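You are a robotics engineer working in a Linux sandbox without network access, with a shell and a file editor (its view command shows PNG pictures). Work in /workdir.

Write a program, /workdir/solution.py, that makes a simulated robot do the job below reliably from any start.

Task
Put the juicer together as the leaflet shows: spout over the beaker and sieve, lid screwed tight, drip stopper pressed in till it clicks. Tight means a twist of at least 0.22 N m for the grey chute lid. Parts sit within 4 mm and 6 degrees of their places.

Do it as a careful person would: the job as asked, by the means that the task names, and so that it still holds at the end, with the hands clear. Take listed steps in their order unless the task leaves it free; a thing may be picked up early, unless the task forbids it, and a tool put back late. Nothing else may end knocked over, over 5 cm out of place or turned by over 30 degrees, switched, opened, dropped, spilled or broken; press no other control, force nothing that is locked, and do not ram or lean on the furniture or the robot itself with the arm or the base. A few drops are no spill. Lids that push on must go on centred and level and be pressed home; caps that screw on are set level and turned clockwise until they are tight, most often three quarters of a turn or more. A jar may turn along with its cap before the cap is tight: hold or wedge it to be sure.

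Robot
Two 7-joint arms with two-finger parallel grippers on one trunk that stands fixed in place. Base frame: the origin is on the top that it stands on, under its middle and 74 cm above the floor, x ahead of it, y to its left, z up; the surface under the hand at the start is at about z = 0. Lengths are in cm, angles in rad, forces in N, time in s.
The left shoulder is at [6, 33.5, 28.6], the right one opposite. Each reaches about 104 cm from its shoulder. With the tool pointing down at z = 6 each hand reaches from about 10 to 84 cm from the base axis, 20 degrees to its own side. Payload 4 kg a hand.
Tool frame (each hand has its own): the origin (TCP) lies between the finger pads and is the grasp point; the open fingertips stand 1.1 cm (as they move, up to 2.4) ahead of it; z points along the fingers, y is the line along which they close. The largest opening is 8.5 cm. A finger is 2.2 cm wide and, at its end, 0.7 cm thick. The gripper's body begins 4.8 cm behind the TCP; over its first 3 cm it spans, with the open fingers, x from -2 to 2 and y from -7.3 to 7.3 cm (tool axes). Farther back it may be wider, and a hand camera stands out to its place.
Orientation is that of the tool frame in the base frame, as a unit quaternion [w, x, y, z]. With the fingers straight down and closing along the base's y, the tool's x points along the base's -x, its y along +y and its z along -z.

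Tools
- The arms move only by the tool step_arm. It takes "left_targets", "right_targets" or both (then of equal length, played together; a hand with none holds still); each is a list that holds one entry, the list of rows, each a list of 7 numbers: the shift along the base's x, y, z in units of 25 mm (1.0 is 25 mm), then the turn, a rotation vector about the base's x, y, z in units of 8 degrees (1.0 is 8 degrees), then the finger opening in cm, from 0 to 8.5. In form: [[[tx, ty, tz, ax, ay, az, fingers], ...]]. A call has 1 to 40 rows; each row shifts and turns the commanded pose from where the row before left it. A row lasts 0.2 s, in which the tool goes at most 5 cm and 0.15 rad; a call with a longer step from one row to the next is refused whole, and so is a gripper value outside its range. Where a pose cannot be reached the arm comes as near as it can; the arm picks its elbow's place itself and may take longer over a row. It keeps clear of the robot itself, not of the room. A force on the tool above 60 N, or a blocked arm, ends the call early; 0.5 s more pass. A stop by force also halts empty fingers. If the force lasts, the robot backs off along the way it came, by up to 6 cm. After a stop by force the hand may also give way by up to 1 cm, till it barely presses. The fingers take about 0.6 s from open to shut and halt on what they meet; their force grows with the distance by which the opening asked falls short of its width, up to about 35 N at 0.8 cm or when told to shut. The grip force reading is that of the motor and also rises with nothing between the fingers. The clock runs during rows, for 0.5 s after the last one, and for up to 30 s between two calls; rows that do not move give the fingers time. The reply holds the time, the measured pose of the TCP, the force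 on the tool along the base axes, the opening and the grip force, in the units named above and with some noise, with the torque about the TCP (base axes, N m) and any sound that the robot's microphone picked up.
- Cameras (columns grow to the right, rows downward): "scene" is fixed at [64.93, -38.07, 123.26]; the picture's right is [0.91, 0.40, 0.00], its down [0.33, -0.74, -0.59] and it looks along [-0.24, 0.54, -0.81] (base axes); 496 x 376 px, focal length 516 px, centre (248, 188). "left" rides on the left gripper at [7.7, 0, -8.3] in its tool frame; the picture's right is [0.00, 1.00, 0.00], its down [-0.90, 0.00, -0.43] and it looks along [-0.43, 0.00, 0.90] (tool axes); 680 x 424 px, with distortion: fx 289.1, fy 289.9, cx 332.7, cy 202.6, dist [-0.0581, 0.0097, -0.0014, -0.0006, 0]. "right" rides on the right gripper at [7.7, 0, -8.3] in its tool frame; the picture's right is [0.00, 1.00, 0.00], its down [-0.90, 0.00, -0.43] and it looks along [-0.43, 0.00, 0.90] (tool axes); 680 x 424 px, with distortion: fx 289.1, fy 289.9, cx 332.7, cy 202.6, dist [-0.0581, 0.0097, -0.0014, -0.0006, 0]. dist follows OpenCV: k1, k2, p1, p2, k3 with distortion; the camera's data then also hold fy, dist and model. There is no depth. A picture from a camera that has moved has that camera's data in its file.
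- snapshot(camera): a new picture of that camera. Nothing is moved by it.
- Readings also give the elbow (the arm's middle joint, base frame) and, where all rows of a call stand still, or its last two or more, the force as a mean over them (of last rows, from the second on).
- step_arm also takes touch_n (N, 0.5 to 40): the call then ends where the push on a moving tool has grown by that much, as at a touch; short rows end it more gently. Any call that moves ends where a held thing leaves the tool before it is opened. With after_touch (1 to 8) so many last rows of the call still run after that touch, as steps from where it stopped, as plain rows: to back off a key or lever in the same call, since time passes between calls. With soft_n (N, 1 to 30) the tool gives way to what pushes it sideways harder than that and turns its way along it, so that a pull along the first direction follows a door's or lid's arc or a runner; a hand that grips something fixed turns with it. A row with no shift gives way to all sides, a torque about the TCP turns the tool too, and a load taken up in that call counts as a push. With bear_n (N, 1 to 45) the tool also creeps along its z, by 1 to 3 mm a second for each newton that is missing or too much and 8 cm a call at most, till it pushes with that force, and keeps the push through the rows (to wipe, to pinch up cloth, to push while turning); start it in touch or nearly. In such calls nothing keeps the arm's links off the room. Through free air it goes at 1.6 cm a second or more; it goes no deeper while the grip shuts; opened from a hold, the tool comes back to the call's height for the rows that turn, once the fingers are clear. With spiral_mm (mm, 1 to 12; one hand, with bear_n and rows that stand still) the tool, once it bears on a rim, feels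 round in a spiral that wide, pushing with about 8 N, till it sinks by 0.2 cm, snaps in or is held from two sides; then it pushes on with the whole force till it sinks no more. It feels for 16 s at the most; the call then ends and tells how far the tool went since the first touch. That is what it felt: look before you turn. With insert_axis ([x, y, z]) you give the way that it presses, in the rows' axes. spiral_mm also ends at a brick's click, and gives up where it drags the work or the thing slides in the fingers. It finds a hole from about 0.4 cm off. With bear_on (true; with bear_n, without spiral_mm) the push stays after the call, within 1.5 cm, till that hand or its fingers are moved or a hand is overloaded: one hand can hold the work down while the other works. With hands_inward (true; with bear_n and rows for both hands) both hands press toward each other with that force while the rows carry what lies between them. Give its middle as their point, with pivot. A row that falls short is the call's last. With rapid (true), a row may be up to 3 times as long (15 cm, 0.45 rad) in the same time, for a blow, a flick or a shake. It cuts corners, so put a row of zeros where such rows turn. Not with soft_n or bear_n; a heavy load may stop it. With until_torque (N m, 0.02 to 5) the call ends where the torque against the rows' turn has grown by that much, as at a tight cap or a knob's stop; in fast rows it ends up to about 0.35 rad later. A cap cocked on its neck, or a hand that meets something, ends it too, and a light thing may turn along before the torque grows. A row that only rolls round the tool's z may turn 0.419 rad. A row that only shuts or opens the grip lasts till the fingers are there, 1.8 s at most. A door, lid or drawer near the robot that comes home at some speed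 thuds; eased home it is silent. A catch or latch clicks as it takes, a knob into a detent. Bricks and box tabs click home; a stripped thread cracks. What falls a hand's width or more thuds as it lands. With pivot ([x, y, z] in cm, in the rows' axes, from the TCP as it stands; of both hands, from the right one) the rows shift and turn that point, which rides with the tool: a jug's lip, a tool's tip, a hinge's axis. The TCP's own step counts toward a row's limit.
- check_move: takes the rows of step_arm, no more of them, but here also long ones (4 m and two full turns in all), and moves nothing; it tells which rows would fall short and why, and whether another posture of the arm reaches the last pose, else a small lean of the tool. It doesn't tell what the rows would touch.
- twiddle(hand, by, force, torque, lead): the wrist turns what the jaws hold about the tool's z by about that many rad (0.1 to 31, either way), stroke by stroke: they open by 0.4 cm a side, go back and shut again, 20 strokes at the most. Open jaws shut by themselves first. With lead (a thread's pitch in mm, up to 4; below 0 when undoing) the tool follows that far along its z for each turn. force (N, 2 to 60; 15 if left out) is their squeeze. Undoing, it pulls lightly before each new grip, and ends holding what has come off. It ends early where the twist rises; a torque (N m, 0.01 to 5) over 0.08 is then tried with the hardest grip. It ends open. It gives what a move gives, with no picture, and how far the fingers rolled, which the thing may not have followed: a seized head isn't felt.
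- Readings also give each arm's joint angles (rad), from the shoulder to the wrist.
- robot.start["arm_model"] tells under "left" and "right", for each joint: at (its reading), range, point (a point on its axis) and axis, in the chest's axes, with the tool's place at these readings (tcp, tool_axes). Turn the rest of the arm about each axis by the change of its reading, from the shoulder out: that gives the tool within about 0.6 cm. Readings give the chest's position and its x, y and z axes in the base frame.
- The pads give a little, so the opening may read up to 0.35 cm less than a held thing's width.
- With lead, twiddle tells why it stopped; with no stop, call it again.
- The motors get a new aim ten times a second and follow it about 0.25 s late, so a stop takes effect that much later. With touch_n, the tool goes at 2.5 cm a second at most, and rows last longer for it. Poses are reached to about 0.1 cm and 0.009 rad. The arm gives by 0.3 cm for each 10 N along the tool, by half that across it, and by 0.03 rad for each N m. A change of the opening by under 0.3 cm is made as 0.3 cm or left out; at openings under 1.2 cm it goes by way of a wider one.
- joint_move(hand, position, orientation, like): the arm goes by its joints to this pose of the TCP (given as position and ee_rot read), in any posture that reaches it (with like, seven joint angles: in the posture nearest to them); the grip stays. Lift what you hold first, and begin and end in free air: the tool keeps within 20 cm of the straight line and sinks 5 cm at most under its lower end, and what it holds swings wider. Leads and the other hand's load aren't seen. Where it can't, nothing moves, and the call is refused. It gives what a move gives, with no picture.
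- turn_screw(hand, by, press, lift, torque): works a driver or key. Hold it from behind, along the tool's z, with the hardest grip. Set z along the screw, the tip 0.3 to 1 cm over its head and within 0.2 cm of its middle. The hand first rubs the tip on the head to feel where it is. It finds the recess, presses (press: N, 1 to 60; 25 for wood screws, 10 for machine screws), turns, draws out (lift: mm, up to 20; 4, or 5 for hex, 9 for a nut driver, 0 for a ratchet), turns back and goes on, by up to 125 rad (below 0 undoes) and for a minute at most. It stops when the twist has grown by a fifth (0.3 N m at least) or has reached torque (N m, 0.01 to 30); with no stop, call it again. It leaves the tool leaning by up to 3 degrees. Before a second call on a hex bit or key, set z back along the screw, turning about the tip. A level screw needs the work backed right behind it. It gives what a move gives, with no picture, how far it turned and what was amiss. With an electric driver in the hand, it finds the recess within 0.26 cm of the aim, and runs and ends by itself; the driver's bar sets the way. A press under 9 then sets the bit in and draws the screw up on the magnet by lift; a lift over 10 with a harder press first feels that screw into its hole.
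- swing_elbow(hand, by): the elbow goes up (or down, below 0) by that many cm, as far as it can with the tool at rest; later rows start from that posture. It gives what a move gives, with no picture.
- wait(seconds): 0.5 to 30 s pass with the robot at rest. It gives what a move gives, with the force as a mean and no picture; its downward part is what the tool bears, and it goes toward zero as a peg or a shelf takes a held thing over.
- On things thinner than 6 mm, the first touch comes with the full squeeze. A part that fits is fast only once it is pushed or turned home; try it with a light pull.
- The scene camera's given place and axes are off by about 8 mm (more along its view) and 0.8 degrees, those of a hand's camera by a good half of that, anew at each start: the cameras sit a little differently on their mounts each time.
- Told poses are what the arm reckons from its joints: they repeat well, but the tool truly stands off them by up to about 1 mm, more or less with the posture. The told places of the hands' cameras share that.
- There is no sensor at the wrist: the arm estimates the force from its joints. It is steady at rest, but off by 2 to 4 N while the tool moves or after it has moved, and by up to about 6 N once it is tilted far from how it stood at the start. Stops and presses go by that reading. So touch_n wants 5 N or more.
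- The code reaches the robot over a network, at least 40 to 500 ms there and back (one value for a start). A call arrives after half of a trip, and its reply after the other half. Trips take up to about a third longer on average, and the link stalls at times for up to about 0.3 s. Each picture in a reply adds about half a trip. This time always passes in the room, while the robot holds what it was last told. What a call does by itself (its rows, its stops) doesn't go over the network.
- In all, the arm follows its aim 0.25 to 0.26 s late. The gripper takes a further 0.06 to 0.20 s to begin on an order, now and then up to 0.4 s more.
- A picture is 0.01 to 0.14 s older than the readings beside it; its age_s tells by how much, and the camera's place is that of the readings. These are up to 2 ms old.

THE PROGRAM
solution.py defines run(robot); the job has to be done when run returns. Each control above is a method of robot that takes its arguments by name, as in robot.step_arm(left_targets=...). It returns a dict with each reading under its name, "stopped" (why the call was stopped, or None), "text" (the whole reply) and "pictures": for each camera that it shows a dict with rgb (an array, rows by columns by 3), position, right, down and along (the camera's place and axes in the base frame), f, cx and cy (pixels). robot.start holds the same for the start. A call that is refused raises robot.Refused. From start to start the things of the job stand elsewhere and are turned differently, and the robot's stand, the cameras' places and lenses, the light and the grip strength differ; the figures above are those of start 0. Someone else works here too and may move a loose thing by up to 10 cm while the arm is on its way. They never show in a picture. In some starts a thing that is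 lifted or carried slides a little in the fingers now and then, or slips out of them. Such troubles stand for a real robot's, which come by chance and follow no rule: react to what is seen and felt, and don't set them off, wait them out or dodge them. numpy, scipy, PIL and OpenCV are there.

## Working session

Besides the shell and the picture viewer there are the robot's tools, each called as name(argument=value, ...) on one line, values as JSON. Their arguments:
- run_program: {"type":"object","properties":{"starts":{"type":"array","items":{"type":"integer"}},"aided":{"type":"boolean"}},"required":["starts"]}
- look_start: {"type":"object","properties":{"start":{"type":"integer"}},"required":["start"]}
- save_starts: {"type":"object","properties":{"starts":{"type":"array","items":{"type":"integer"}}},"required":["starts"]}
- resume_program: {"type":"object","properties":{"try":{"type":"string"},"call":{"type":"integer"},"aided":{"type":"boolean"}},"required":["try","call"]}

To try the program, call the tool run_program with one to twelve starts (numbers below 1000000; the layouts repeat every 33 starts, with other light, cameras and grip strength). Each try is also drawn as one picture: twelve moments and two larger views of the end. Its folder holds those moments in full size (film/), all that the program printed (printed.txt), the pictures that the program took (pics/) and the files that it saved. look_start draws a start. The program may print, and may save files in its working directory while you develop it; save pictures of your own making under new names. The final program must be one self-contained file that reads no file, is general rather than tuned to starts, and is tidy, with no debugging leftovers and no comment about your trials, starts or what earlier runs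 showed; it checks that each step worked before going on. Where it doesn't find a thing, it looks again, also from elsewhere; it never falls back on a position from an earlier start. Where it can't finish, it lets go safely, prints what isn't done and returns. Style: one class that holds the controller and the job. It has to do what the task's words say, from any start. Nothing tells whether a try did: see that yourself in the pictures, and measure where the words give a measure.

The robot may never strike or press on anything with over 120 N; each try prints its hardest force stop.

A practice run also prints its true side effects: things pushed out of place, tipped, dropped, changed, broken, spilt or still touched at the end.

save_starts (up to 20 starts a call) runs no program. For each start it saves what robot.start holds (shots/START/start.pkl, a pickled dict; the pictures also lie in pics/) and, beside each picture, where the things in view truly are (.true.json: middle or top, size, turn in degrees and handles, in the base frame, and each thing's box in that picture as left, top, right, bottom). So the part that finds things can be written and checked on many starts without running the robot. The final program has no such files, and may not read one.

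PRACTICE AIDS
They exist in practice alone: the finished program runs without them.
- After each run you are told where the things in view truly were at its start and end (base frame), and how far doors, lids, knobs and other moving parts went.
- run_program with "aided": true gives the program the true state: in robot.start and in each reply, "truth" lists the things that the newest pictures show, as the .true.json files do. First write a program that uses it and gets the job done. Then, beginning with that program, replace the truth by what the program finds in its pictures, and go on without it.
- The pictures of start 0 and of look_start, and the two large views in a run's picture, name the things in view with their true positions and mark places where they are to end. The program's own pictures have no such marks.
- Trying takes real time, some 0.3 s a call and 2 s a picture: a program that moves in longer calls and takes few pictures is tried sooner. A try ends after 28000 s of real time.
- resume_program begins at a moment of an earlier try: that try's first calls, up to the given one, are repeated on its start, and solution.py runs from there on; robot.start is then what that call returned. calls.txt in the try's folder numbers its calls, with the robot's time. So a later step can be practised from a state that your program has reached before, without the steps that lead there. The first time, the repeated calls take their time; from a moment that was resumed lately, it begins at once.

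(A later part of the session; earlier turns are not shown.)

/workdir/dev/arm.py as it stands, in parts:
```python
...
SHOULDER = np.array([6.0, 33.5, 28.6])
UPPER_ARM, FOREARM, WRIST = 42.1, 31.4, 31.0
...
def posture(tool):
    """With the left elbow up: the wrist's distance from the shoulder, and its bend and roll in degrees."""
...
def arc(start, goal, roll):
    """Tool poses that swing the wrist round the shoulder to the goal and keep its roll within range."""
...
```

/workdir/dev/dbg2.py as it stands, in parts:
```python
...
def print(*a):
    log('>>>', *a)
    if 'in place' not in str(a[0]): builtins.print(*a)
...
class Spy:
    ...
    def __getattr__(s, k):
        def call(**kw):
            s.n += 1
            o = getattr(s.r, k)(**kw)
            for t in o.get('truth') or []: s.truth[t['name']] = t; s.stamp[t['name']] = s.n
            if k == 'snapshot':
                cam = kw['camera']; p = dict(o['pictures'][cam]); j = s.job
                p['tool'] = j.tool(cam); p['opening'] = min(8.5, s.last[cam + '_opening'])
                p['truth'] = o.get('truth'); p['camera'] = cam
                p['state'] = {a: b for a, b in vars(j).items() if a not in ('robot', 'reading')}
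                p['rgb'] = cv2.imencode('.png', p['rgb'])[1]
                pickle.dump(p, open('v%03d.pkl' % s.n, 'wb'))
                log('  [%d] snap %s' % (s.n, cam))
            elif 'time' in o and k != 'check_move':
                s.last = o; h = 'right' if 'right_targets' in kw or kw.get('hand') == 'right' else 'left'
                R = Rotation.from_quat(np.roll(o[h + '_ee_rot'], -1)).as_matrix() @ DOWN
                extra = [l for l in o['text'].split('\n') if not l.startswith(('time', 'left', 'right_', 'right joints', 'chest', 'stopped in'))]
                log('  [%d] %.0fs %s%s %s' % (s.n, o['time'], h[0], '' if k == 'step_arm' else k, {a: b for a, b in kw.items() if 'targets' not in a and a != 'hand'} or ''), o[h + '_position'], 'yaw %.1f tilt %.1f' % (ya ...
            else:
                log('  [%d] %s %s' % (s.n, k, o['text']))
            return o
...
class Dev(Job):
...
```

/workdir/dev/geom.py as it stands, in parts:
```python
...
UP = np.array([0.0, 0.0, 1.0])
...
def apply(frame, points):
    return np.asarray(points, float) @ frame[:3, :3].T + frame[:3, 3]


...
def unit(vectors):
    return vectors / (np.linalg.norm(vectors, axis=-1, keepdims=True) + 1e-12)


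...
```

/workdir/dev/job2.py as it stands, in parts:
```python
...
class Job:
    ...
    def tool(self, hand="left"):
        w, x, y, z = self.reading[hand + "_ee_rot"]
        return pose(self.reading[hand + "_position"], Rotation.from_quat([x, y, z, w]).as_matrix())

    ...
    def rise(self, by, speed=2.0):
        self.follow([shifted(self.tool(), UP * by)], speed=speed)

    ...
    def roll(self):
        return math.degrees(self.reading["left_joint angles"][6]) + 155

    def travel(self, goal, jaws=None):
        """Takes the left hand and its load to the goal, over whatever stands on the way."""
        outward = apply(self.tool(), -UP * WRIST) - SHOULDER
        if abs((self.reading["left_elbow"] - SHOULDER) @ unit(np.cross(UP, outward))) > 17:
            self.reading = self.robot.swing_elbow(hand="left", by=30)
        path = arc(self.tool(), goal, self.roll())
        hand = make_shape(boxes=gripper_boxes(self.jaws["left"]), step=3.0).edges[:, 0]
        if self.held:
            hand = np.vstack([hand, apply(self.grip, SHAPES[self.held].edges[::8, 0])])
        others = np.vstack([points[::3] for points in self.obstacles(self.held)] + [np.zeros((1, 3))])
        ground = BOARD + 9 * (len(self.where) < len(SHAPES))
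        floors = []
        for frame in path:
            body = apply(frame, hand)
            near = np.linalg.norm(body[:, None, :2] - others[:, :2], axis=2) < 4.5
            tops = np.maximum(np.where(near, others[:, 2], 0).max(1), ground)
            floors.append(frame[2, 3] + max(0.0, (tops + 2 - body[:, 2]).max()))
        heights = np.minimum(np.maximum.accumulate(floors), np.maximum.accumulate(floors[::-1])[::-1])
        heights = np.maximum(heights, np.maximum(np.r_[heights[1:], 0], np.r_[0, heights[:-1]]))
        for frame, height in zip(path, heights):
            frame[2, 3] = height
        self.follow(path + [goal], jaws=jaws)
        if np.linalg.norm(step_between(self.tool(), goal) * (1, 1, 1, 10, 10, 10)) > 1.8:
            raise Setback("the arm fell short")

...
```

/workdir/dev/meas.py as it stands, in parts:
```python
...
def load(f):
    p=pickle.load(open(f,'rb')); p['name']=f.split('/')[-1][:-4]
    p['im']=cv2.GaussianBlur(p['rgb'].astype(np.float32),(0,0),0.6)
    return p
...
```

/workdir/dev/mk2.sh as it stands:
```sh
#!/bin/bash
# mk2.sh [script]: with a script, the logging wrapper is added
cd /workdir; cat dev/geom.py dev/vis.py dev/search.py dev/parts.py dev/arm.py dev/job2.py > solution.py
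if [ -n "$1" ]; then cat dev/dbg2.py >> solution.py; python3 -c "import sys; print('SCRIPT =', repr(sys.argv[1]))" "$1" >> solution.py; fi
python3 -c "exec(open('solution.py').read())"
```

```bash
cd /workdir; sed -n 100,112p runs/024_start126/calls.txt | cut -c1-200; python3 - <<'E'
import pickle
s=pickle.load(open('/workdir/shots/0/start.pkl','rb')) if __import__('os').path.exists('/workdir/shots/0/start.pkl') else None
import glob
s=pickle.load(open(sorted(glob.glob('/workdir/shots/*/start.pkl'))[0],'rb'))
m=s['arm_model']['left']
print(m)
E
awk 'NR>=120 && NR<=170' runs/024_start126/log.txt | grep "^  \[" | grep -v snap | cut -c1-200
```

```text
100 235.1 s swing_elbow
101 237.4 s step_arm
102 237.5 s snapshot
103 241.2 s step_arm
104 241.4 s snapshot
105 244.4 s swing_elbow
106 248.0 s step_arm
107 248.2 s snapshot
108 275.2 s step_arm
109 276.2 s step_arm
110 277.3 s step_arm
111 281.7 s step_arm
112 281.9 s snapshot
{'at': [0.0555, 0.22131, 0.57299, 1.66784, -0.12462, 1.28927, -2.60106], 'range': [[-3.05433, 3.05433], [-2.19911, 2.19911], [-3.05433, 3.05433], [0.03491, 2.53073], [-3.05433, 3.05433], [-2.04204, 2.04204], [-3.05433, 3.05433]], 'point': [[6.0, 33.0, -12.83], [6.03, 33.54, 0.0], [10.68, 33.92, 20.53], [15.6, 33.11, 40.98], [33.07, 42.86, 35.1], [41.8, 48.09, 32.16], [41.8, 48.06, 15.41]], 'axis': [[0.0, 0.0, -1.0], [0.0555, 0.9985, 0.0], [0.2192, -0.0122, 0.9756], [-0.4814, 0.8684, 0.119], [0.8234, 0.4946, -0.2782], [-0.515, 0.8572, -0.0003], [-0.0001, -0.0005, -1.0]], 'slides': [False, False, False, False, False, False, False], 'tcp': [41.8, 48.06, 1.21], 'tool_axes': [[-1.0, -0.0005, 0.0001], [-0.0005, 1.0, -0.0005], [-0.0001, -0.0005, -1.0]]}
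  [69] 165s l  [20.02, 11.66, 10.39] yaw 179.9 tilt 0.4 F [0.4, 0.1, 1.2] g 2.13 0.2 j4 2.39 j6 0.52 j7 -0.55 el -6  
  [71] 167s l {'touch_n': 8} [20.06, 11.55, 7.28] yaw 179.9 tilt 0.4 F [-0.5, 0.5, 2.2] g 2.13 0.2 j4 2.43 j6 0.39 j7 -0.39 el -6  
  [72] 168s l  [20.03, 11.57, 7.3] yaw 179.8 tilt 0.4 F [-0.7, 1.5, 2.0] g 0.51 38.1 j4 2.43 j6 0.40 j7 -0.39 el -6  
  [74] 170s l  [20.06, 11.55, 10.33] yaw 179.9 tilt 0.3 F [-0.3, -0.1, -1.8] g 0.51 37.6 j4 2.38 j6 0.52 j7 -0.51 el -7  
  [75] 172s l  [23.78, 16.08, 18.58] yaw 179.9 tilt 0.3 F [-2.4, -0.4, -1.0] g 0.51 38.9 j4 2.26 j6 0.84 j7 -0.60 el -3  
  [76] 174s l  [24.52, 17.69, 19.71] yaw 179.9 tilt 0.3 F [-1.1, 1.4, 0.8] g 1.49 0.1 j4 2.25 j6 0.88 j7 -0.59 el -2  
  [77] 175s l  [24.52, 17.69, 19.7] yaw 179.9 tilt 0.4 F [-1.1, 1.3, 0.8] g 2.27 0.1 j4 2.25 j6 0.88 j7 -0.59 el -2  
  [78] 177s l  [24.54, 17.68, 27.78] yaw 179.9 tilt 0.3 F [-0.2, -1.0, 1.1] g 2.27 0.1 j4 2.06 j6 1.19 j7 -0.76 el 2  
  [79] 181s l  [24.07, 30.1, 20.27] yaw -96.0 tilt 0.5 F [-1.5, 0.4, 5.0] g 8.53 0.0 j4 2.36 j6 0.93 j7 -1.79 el 5  
  [81] 185s l  [28.69, 24.45, 20.29] yaw 173.9 tilt 0.3 F [-2.3, 1.0, 0.4] g 8.53 0.1 j4 2.23 j6 0.90 j7 -0.15 el -2  
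  [83] 189s l  [22.97, 19.74, 20.26] yaw 84.0 tilt 0.4 F [1.2, 1.5, 1.8] g 8.53 0.1 j4 2.29 j6 0.90 j7 0.97 el 1  
  [85] 198s l  [29.05, 65.06, 33.32] yaw -179.9 tilt 16.0 F [-0.8, -1.2, 0.3] g 8.53 0.1 j4 1.67 j6 1.20 j7 0.94 el 9  
  [87] 202s l  [29.22, 34.98, 33.3] yaw 179.8 tilt 16.0 F [0.7, 0.4, 1.9] g 8.53 0.0 j4 2.09 j6 1.53 j7 1.17 el -27  
  [89] 205s lswing_elbow {'by': 30} [29.22, 35.0, 33.29] yaw 179.7 tilt 16.0 F [-0.6, 0.2, 2.2] g 8.53 0.1 j4 2.10 j6 1.22 j7 0.54 el -12  
  [90] 208s l  [29.08, 5.0, 33.33] yaw -179.8 tilt 15.8 F [-1.1, 2.0, 0.8] g 8.53 0.0 j4 1.76 j6 1.31 j7 -0.33 el -22  
  [92] 214s lswing_elbow {'by': 30} [29.07, 5.01, 33.34] yaw -179.7 tilt 15.9 F [-1.7, 0.0, 0.1] g 8.53 0.1 j4 1.76 j6 1.18 j7 -0.91 el -7  
  [93] 217s l  [23.97, 27.4, 23.23] yaw -103.6 tilt 0.2 F [0.4, -0.6, 1.4] g 8.53 0.0 j4 2.27 j6 1.14 j7 -2.21 el 16  
  [95] 221s l  [27.91, 20.98, 23.26] yaw 166.0 tilt 0.3 F [-0.9, 1.4, 0.9] g 8.53 0.0 j4 2.13 j6 1.33 j7 -1.21 el 25  
  [97] 224s lswing_elbow {'by': 30} [27.91, 21.02, 23.27] yaw 166.1 tilt 0.1 F [0.1, 0.3, 1.0] g 8.53 0.1 j4 2.14 j6 1.04 j7 -0.53 el 8  
  [98] 227s l  [21.47, 17.28, 23.29] yaw 76.2 tilt 0.3 F [0.3, 0.8, 1.2] g 8.53 0.1 j4 2.21 j6 1.21 j7 0.23 el 21  
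  [100] 235s lswing_elbow {'by': 30} [21.49, 17.3, 23.26] yaw 76.4 tilt 0.4 F [-1.0, 0.1, 1.5] g 8.53 0.1 j4 2.21 j6 1.05 j7 0.72 el 8  
  [101] 237s l  [22.1, 8.12, 19.68] yaw 61.6 tilt 0.1 F [-2.1, 0.7, 2.0] g 8.53 0.1 j4 2.10 j6 0.96 j7 1.52 el -11  
  [103] 241s l  [29.2, 10.18, 19.71] yaw 151.9 tilt 0.2 F [-2.4, -0.1, 0.8] g 8.53 0.0 j4 2.02 j6 1.17 j7 0.53 el -21  
  [105] 244s lswing_elbow {'by': 30} [29.18, 10.18, 19.68] yaw 151.9 tilt 0.2 F [-1.1, 0.9, 1.1] g 8.53 0.1 j4 2.04 j6 0.92 j7 -0.07 el -5  
  [106] 248s l  [27.02, 17.26, 19.68] yaw -118.2 tilt 0.3 F [-0.6, -1.1, 0.9] g 8.53 0.1 j4 2.20 j6 0.89 j7 -1.52 el -4  
  [108] 275s l  [32.56, 62.41, 33.35] yaw -174.9 tilt 14.8 F [-1.0, 0.5, 0.7] g 8.53 0.1 j4 1.69 j6 1.45 j7 1.51 el -17  
```

```bash
cd /workdir; python3 - <<'E'
p='dev/dbg2.py'; s=open(p).read()
s=s.replace("""'j4 %.2f j6 %.2f j7 %.2f' % tuple(o[h + '_joint angles'][i] for i in (3, 5, 6))""","""'j', ' '.join('%.1f' % a for a in o[h + '_joint angles'])""")
open(p,'w').write(s)
E
dev/mk2.sh "
restore(job,'024_start126/v107.pkl')
log(robot.start['left_joint angles'])
goal=viewpoint((27,65,0),44,180,16)
job.succeeds('t', job.travel, goal, 8.5)
log(job.reading['text'])
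job.follow([goal]); log(job.reading['text'])
q=Rotation.from_matrix(goal[:3,:3]).as_quat()
job.reading=spy.joint_move(hand='left',position=[float(x) for x in goal[:3,3]],orientation=[float(x) for x in np.roll(q,1)],like=[-0.9,0.3,0.0,1.6,0.0,1.2,0.9])
log(job.reading['text'])
job.survey(0)
"
```

```text
(no output)
```

resume_program(try="024_start126", call=107, aided=true)

```text
start 126: the program ran to its end; ended at 269 s after 9 calls; force stops 0; side effects: none; picture: runs/025_start126/film.png
truly, at the start (base frame, cm): orange beaker middle [41.0, 17.5, 5.1], turned 90.0 degrees; black pulp cup middle [41.7, 51.7, 5.1], turned 90.0 degrees; white sieve middle [41.0, 26.5, 2.4], turned 90.0 degrees; grey juicing bowl middle [20.0, 6.6, 3.9], turned 90.0 degrees; red seal middle [41.0, 33.5, 1.6], turned 90.0 degrees; green wiper ring middle [33.0, 70.5, 3.9], turned 90.0 degrees; strainer basket middle [32.5, 0.5, 4.4], turned 90.0 degrees; brown auger middle [32.5, 10.5, 3.8], turned 90.0 degrees; cream hopper middle [33.9, 58.3, 3.0], turned 90.0 degrees; black pusher middle [21.5, 69.5, 5.3], turned 90.0 degrees; yellow pulp gate middle [41.0, 45.3, 2.7], turned 90.0 degrees; grey chute lid middle [20.7, 57.8, 4.9], turned 90.0 degrees; orange drip stopper middle [41.0, 39.5, 2.4], turned 90.0 degrees; juicer base middle [23.5, 35.0, 8.2], turned 90.0 degrees; juicer board middle [29.5, 35.0, 1.1], turned 90.0 degrees
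truly, at the end (base frame, cm): orange beaker middle [23.5, 24.6, 5.7], turned 30.0 degrees; black pulp cup middle [23.5, 45.0, 5.7], turned 105.0 degrees; white sieve middle [21.6, 21.7, 7.6], turned -24.0 degrees; grey juicing bowl middle [24.6, 12.8, 3.9], turned 93.0 degrees; red seal middle [41.0, 33.5, 1.6], turned 90.0 degrees; green wiper ring middle [33.0, 70.5, 3.9], turned 90.0 degrees; strainer basket middle [32.5, 0.5, 4.4], turned 90.0 degrees; brown auger middle [32.5, 10.5, 3.8], turned 90.0 degrees; cream hopper middle [33.9, 58.3, 3.0], turned 90.0 degrees; black pusher middle [21.5, 69.5, 5.3], turned 90.0 degrees; yellow pulp gate middle [41.0, 45.3, 2.7], turned 90.0 degrees; grey chute lid middle [20.7, 57.8, 4.9], turned 90.0 degrees; orange drip stopper middle [41.0, 39.5, 2.4], turned 90.0 degrees; juicer base middle [23.5, 35.0, 8.2], turned 90.0 degrees; juicer board middle [29.5, 35.0, 1.1], turned 90.0 degrees
t: the arm fell short
```

```bash
cd /workdir; cut -c1-330 runs/025_start126/log.txt | head -90
```

```text
[-1.768, -0.091, -2.265, 2.194, -0.094, 0.89, -1.517]
  [1] 253s l  [32.06, 62.58, 33.41] yaw -175.4 tilt 15.0 F [-0.2, -0.7, 1.1] g 8.53 0.2 j -3.1 -0.4 -1.5 1.7 -0.7 1.4 1.5 el -16  
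>>> t: the arm fell short
time: 253.1
left_position: [32.06, 62.58, 33.41]
left_ee_rot: [-0.009, 0.991, 0.04, 0.13]
left_ft_force: [-0.2, -0.7, 1.1]
left_moment: [0.23, 0.01, -0.02]
left_opening: 8.53
left_finger_force: 0.2
left_joint angles: [-3.063, -0.417, -1.541, 1.696, -0.682, 1.443, 1.522]
left_elbow: [23.5, 30.51, 66.78]
left hand out of reach, approached as far as the arm can: row 18 (row 18: joint 1 at its end (1 is at the shoulder); short by 1.1 cm and 0.017 rad)
right_position: [35.09, -24.96, 34.97]
right_ee_rot: [0.0, 0.0, 1.0, 0.0]
right_ft_force: [0.0, 0.8, 0.3]
right_moment: [0.04, -0.04, -0.12]
right_opening: 8.53
right_finger_force: 0.1
right_joint angles: [0.443, -0.026, 0.175, 1.749, 0.005, 1.419, 2.871]
right_elbow: [5.31, -33.91, 70.61]
left joints allow a turn about the tool's z of: [1.571, -4.538]
chest position: [0.01, 0.01, 28.57]
chest axes: [[1.0, 0.0, 0.0], [0.0, 1.0, 0.0], [0.0, 0.0, 1.0]]
  [2] 254s l  [32.01, 62.64, 33.4] yaw -176.0 tilt 15.5 F [-0.4, -0.6, 0.2] g 8.53 0.0 j -3.1 -0.4 -1.6 1.7 -0.7 1.4 1.5 el -16  
time: 254.0
left_position: [32.01, 62.64, 33.4]
left_ee_rot: [-0.011, 0.99, 0.035, 0.134]
left_ft_force: [-0.4, -0.6, 0.2]
left_moment: [0.2, -0.05, -0.06]
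left_opening: 8.53
left_finger_force: 0.0
left_joint angles: [-3.065, -0.394, -1.564, 1.702, -0.667, 1.421, 1.517]
left_elbow: [22.61, 30.51, 67.2]
left hand out of reach, approached as far as the arm can: row 1 (row 1: joint 1 at its end (1 is at the shoulder); short by 3.7 cm and 0.087 rad)
right_position: [35.09, -24.96, 34.96]
right_ee_rot: [0.0, 0.0, 1.0, 0.0]
right_ft_force: [0.0, 0.7, 0.4]
right_moment: [0.05, -0.05, -0.11]
right_opening: 8.53
right_finger_force: 0.1
right_joint angles: [0.443, -0.026, 0.175, 1.747, 0.003, 1.419, 2.871]
right_elbow: [5.31, -33.91, 70.61]
left joints allow a turn about the tool's z of: [1.571, -4.538]
chest position: [0.01, 0.01, 28.57]
chest axes: [[1.0, 0.0, 0.0], [0.0, 1.0, 0.0], [0.0, 0.0, 1.0]]
  [3] 260s ljoint_move {'position': [29.12152286038802, 65.0, 33.30702875899997], 'orientation': [8.521894630907777e-18, 0.9902680687415703, -6.063643103410977e-17, 0.13917310096006544], 'like': [-0.9, 0.3, 0.0, 1.6, 0.0, 1.2, 0.9]} [29.14, 65.06, 33.26] yaw 180.0 tilt 16.2 F [-1.8, -0.3, 2.1] g 8.53 0.0 j -1.2 0.1 -0.1 1.7 -0.3
time: 259.8
left_position: [29.14, 65.06, 33.26]
left_ee_rot: [0.001, 0.99, 0.0, 0.141]
left_ft_force: [-1.8, -0.3, 2.1]
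left_moment: [0.06, -0.2, 0.14]
left_opening: 8.53
left_finger_force: 0.0
left_joint angles: [-1.211, 0.113, -0.068, 1.696, -0.265, 1.225, 1.222]
left_elbow: [7.21, 37.63, 70.41]
right_position: [35.09, -24.96, 34.96]
right_ee_rot: [0.0, 0.0, 1.0, 0.0]
right_ft_force: [0.2, 0.8, 0.5]
right_moment: [0.05, -0.01, -0.11]
right_opening: 8.53
right_finger_force: 0.0
right_joint angles: [0.443, -0.026, 0.175, 1.747, 0.005, 1.419, 2.871]
right_elbow: [5.31, -33.91, 70.61]
chest position: [0.01, 0.01, 28.57]
chest axes: [[1.0, 0.0, 0.0], [0.0, 1.0, 0.0], [0.0, 0.0, 1.0]]
  [4] 261s l  [29.06, 64.93, 33.37] yaw 179.9 tilt 15.9 F [-1.0, 0.3, 1.1] g 8.53 0.1 j -1.2 0.1 -0.1 1.7 -0.3 1.2 1.2 el 1  
  [5] snap left
  [6] 265s l  [29.1, 35.0, 33.26] yaw -179.9 tilt 15.7 F [-1.1, 2.8, 0.4] g 8.53 0.2 j -0.8 -0.4 -0.3 2.1 -0.3 1.2 0.6 el -12  
  [7] snap left
  [8] 269s l  [29.19, 5.0, 33.27] yaw 180.0 tilt 16.2 F [-0.5, 0.2, 1.3] g 8.53 0.1 j -0.9 -0.6 -1.3 1.8 -0.5 1.3 -0.3 el -23  
  [9] snap left
END 
  cup TRUE@9 [23.5, 45.0, 5.7] yaw 105.0 tilt 0 z [1.5, 9.9] 
  beaker TRUE@9 [23.5, 24.6, 5.7] yaw 30.0 tilt 59 z [0.5, 10.9] 
  sieve TRUE@9 [21.6, 21.7, 7.6] yaw -24.0 tilt 58 z [3.8, 11.4] 
  bowl TRUE@9 [24.6, 12.8, 3.9] yaw 93.0 tilt 0 z [0.9, 6.9] 
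  gate TRUE@9 [41.0, 45.3, 2.7] yaw 90.0 tilt 0 z [0.9, 4.5] 
  stopper TRUE@9 [41.0, 39.5, 2.4] yaw 90.0 tilt 0 z [1.2, 3.6] 
  seal TRUE@9 [41.0, 33.5, 1.6] yaw 90.0 tilt 0 z [0.9, 2.2] 
  wiper TRUE@9 [33.0, 70.5, 3.9] yaw 90.0 tilt 0 z [0.9, 6.9] 
  basket TRUE@9 [32.5, 0.5, 4.4] yaw 90.0 tilt 0 z [0.9, 7.9] 
  auger TRUE@9 [32.5, 10.5, 3.8] yaw 90.0 tilt 0 z [0.9, 6.7] 
  lid TRUE@9 [20.7, 57.8, 4.9] yaw 90.0 tilt 0 z [0.9, 8.9] 
  hopper TRUE@9 [33.9, 58.3, 3.0] yaw 90.0 tilt 0 z [0.9, 5.1] 
  pusher TRUE@9 [21.5, 69.5, 5.3] yaw 90.0 tilt 0 z [0.9, 9.7]
```

```bash
cd /workdir; python3 - <<'E'
p='dev/job2.py'; s=open(p).read()
old=s[s.index('    def travel(self, goal, jaws=None):'):s.index('        path = arc(self.tool(), goal, self.roll())')]
new='''    def raise_elbow(self):
        """Brings the elbow back on top and unwinds the shoulder, for both drift as the hand goes round."""
        outward = apply(self.tool(), -UP * WRIST) - SHOULDER
        joints = self.reading["left_joint angles"]
        if abs(joints[2]) > 1.6 and not self.held:
            self.rise(max(0.0, 38 - self.tool()[2, 3]))
            like = [-math.atan2(outward[1], outward[0]), 0, 0, joints[3], 0, joints[5],
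                    math.radians(posture(self.tool())[2] - 155)]
            self.reading = self.robot.joint_move(hand="left", position=self.reading["left_position"],
                                                 orientation=self.reading["left_ee_rot"], like=like)
        elif abs((self.reading["left_elbow"] - SHOULDER) @ unit(np.cross(UP, outward))) > 17:
            self.reading = self.robot.swing_elbow(hand="left", by=30)

    def travel(self, goal, jaws=None):
        """Takes the left hand and its load to the goal, over whatever stands on the way."""
        self.raise_elbow()
'''
s=s.replace(old,new)
open(p,'w').write(s)
E
dev/mk2.sh "next_case(); job.run()"
cat > /tmp/cases.txt <<'E'
pass
pass
Dev.drops={'wiper':0.4,'pusher':0.4}
Dev.drops={'stopper':0.3,'basket':0.3,'hopper':0.4}
E
```

```text
(no output)
```

run_program(starts=[131,132,133,134], aided=true)

```text
start 131: the program ran to its end; ended at 557 s after 258 calls; force stops 0; side effects: none; picture: runs/026_start131/film.png
truly, at the start (base frame, cm): orange beaker middle [41.0, 17.5, 5.1], turned 90.0 degrees; black pulp cup middle [41.7, 51.7, 5.1], turned 90.0 degrees; white sieve middle [41.0, 26.5, 2.4], turned 90.0 degrees; grey juicing bowl middle [20.0, 6.6, 3.9], turned 90.0 degrees; red seal middle [41.0, 33.5, 1.6], turned 90.0 degrees; green wiper ring middle [33.0, 70.5, 3.9], turned 90.0 degrees; strainer basket middle [32.5, 0.5, 4.4], turned 90.0 degrees; brown auger middle [32.5, 10.5, 3.8], turned 90.0 degrees; cream hopper middle [33.9, 58.3, 3.0], turned 90.0 degrees; black pusher middle [21.5, 69.5, 5.3], turned 90.0 degrees; yellow pulp gate middle [41.0, 45.3, 2.7], turned 90.0 degrees; grey chute lid middle [20.7, 57.8, 4.9], turned 90.0 degrees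; orange drip stopper middle [41.0, 39.5, 2.4], turned 90.0 degrees; juicer base middle [23.5, 35.0, 8.2], turned 90.0 degrees; juicer board middle [29.5, 35.0, 1.1], turned 90.0 degrees
truly, at the end (base frame, cm): orange beaker middle [23.6, 25.1, 5.7], turned 45.0 degrees; black pulp cup middle [23.4, 44.9, 5.7], turned 105.0 degrees; white sieve middle [23.6, 25.2, 9.6], turned -15.0 degrees; grey juicing bowl middle [41.1, 33.6, 4.1], turned -166.0 degrees; red seal middle [41.4, 33.9, 3.5], turned -168.0 degrees; green wiper ring middle [33.0, 70.5, 3.9], turned 90.0 degrees; strainer basket middle [32.5, 0.5, 4.4], turned 90.0 degrees; brown auger middle [32.5, 10.5, 3.8], turned 90.0 degrees; cream hopper middle [33.9, 58.3, 3.0], turned 90.0 degrees; black pusher middle [21.5, 69.5, 5.3], turned 90.0 degrees; yellow pulp gate middle [33.3, 31.7, 4.5], turned -166.0 degrees; grey chute lid middle [20.7, 57.8, 4.9], turned 90.0 degrees; orange drip stopper middle [49.6, 35.6, 4.8], turned 99.0 degrees; juicer base middle [23.5, 35.0, 8.2], turned 90.0 degrees; juicer board middle [29.5, 35.0, 1.1], turned 90.0 degrees
CASE pass
seal: it slipped out of the fingers
seal: it is no longer where it was
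seal: it is no longer where it was
seal: the arm fell short
seal: it is no longer where it was
seal: it is no longer where it was
seal: it is no longer where it was
Not done: seal, wiper, basket, auger, lid, hopper, pusher

start 132: the program ran to its end; ended at 467 s after 253 calls; force stops 0; side effects: none; picture: runs/026_start132/film.png
truly, at the start (base frame, cm): orange beaker middle [41.0, 17.5, 5.1], turned 90.0 degrees; black pulp cup middle [41.7, 51.7, 5.1], turned 90.0 degrees; white sieve middle [41.0, 26.5, 2.4], turned 90.0 degrees; grey juicing bowl middle [20.0, 6.6, 3.9], turned 90.0 degrees; red seal middle [41.0, 33.5, 1.6], turned 90.0 degrees; green wiper ring middle [33.0, 70.5, 3.9], turned 90.0 degrees; strainer basket middle [32.5, 0.5, 4.4], turned 90.0 degrees; brown auger middle [32.5, 10.5, 3.8], turned 90.0 degrees; cream hopper middle [33.9, 58.3, 3.0], turned 90.0 degrees; black pusher middle [21.5, 69.5, 5.3], turned 90.0 degrees; yellow pulp gate middle [41.0, 45.3, 2.7], turned 90.0 degrees; grey chute lid middle [20.7, 57.8, 4.9], turned 90.0 degrees; orange drip stopper middle [41.0, 39.5, 2.4], turned 90.0 degrees; juicer base middle [23.5, 35.0, 8.2], turned 90.0 degrees; juicer board middle [29.5, 35.0, 1.1], turned 90.0 degrees
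truly, at the end (base frame, cm): orange beaker middle [23.6, 25.1, 5.7], turned 45.0 degrees; black pulp cup middle [23.5, 45.0, 5.7], turned 105.0 degrees; white sieve middle [23.7, 25.1, 9.6], turned -15.0 degrees; grey juicing bowl middle [23.5, 35.1, 13.9], turned 91.0 degrees; cream hopper middle [23.6, 35.1, 25.0], turned 49.0 degrees; black pusher middle [23.6, 35.1, 24.3], turned 44.0 degrees; yellow pulp gate middle [23.3, 43.2, 14.3], turned 91.0 degrees; grey chute lid middle [23.6, 35.0, 20.1], turned 47.0 degrees; orange drip stopper middle [23.8, 26.4, 14.6], turned -38.0 degrees; juicer base middle [23.5, 35.0, 8.2], turned 90.0 degrees; juicer board middle [29.5, 35.0, 1.1], turned 90.0 degrees
CASE pass
The juicer is put together.

start 133: the program ran to its end; ended at 595 s after 257 calls; force stops 1, the hardest at 62 N; side effects: none; picture: runs/026_start133/film.png
truly, at the start (base frame, cm): orange beaker middle [41.0, 17.5, 5.1], turned 90.0 degrees; black pulp cup middle [41.7, 51.7, 5.1], turned 90.0 degrees; white sieve middle [41.0, 26.5, 2.4], turned 90.0 degrees; grey juicing bowl middle [20.0, 6.6, 3.9], turned 90.0 degrees; red seal middle [41.0, 33.5, 1.6], turned 90.0 degrees; green wiper ring middle [33.0, 70.5, 3.9], turned 90.0 degrees; strainer basket middle [32.5, 0.5, 4.4], turned 90.0 degrees; brown auger middle [32.5, 10.5, 3.8], turned 90.0 degrees; cream hopper middle [33.9, 58.3, 3.0], turned 90.0 degrees; black pusher middle [21.5, 69.5, 5.3], turned 90.0 degrees; yellow pulp gate middle [41.0, 45.3, 2.7], turned 90.0 degrees; grey chute lid middle [20.7, 57.8, 4.9], turned 90.0 degrees; orange drip stopper middle [41.0, 39.5, 2.4], turned 90.0 degrees; juicer base middle [23.5, 35.0, 8.2],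 turned 90.0 degrees; juicer board middle [29.5, 35.0, 1.1], turned 90.0 degrees
truly, at the end (base frame, cm): orange beaker middle [23.5, 25.1, 5.7], turned 45.0 degrees; black pulp cup middle [23.5, 44.8, 5.7], turned 90.0 degrees; white sieve middle [23.5, 25.1, 9.6], turned -14.0 degrees; grey juicing bowl middle [23.5, 35.2, 13.9], turned 90.0 degrees; red seal middle [41.0, 33.5, 1.6], turned 90.0 degrees; green wiper ring middle [33.0, 70.5, 3.9], turned 90.0 degrees; strainer basket middle [32.5, 0.5, 4.4], turned 90.0 degrees; brown auger middle [32.5, 10.5, 3.8], turned 90.0 degrees; cream hopper middle [33.9, 58.3, 3.0], turned 90.0 degrees; black pusher middle [21.5, 69.5, 5.3], turned 90.0 degrees; yellow pulp gate middle [23.5, 43.3, 14.3], turned 90.0 degrees; grey chute lid middle [20.7, 57.8, 4.9], turned 90.0 degrees; orange drip stopper middle [11.5, 32.7, 0.8], turned 179.0 degrees; juicer base middle [23.5, 35.0, 8.2], turned 90.0 degrees; juicer board middle [29.5, 35.0, 1.1], turned 90.0 degrees
CASE Dev.drops={'stopper':0.3,'basket':0.3,'hopper':0.4}
cup: it is no longer where it was
stopper: dropped on purpose
stopper: it does not sit right
stopper: it is no longer where it was
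stopper: it does not sit right
stopper: it does not click
stopper: it does not sit right
stopper: the hand cannot get at it
Not done: stopper, seal, wiper, basket, auger, lid, hopper, pusher

start 134: the program ran to its end; ended at 488 s after 258 calls; force stops 0; side effects: juicer wiper on the floor; picture: runs/026_start134/film.png
truly, at the start (base frame, cm): orange beaker middle [41.0, 17.5, 5.1], turned 90.0 degrees; black pulp cup middle [41.7, 51.7, 5.1], turned 90.0 degrees; white sieve middle [41.0, 26.5, 2.4], turned 90.0 degrees; grey juicing bowl middle [20.0, 6.6, 3.9], turned 90.0 degrees; red seal middle [41.0, 33.5, 1.6], turned 90.0 degrees; green wiper ring middle [33.0, 70.5, 3.9], turned 90.0 degrees; strainer basket middle [32.5, 0.5, 4.4], turned 90.0 degrees; brown auger middle [32.5, 10.5, 3.8], turned 90.0 degrees; cream hopper middle [33.9, 58.3, 3.0], turned 90.0 degrees; black pusher middle [21.5, 69.5, 5.3], turned 90.0 degrees; yellow pulp gate middle [41.0, 45.3, 2.7], turned 90.0 degrees; grey chute lid middle [20.7, 57.8, 4.9], turned 90.0 degrees; orange drip stopper middle [41.0, 39.5, 2.4], turned 90.0 degrees; juicer base middle [23.5, 35.0, 8.2], turned 90.0 degrees
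truly, at the end (base frame, cm): orange beaker middle [23.5, 25.0, 5.7], turned 45.0 degrees; black pulp cup middle [23.5, 45.0, 5.7], turned 105.0 degrees; white sieve middle [23.6, 25.0, 9.6], turned -15.0 degrees; grey juicing bowl middle [23.6, 35.1, 13.9], turned 90.0 degrees; red seal middle [23.6, 35.0, 12.8], turned 90.0 degrees; strainer basket middle [32.5, 0.5, 4.4], turned 90.0 degrees; brown auger middle [32.5, 10.5, 3.8], turned 90.0 degrees; cream hopper middle [33.8, 58.2, 3.0], turned 95.0 degrees; black pusher middle [21.5, 69.5, 5.3], turned 90.0 degrees; yellow pulp gate middle [23.7, 43.2, 14.3], turned 90.0 degrees; grey chute lid middle [20.7, 57.8, 4.9], turned 90.0 degrees; orange drip stopper middle [23.6, 26.4, 14.6], turned -7.0 degrees; juicer base middle [23.5, 35.0, 8.2], turned 90.0 degrees
CASE Dev.drops={'wiper':0.4,'pusher':0.4}
wiper: dropped on purpose
wiper: it is not to be seen
wiper: it is not to be seen
wiper: it is not to be seen
wiper: it is not to be seen
wiper: it is not to be seen
wiper: it is not to be seen
Not done: wiper, basket, auger, lid, hopper, pusher
```

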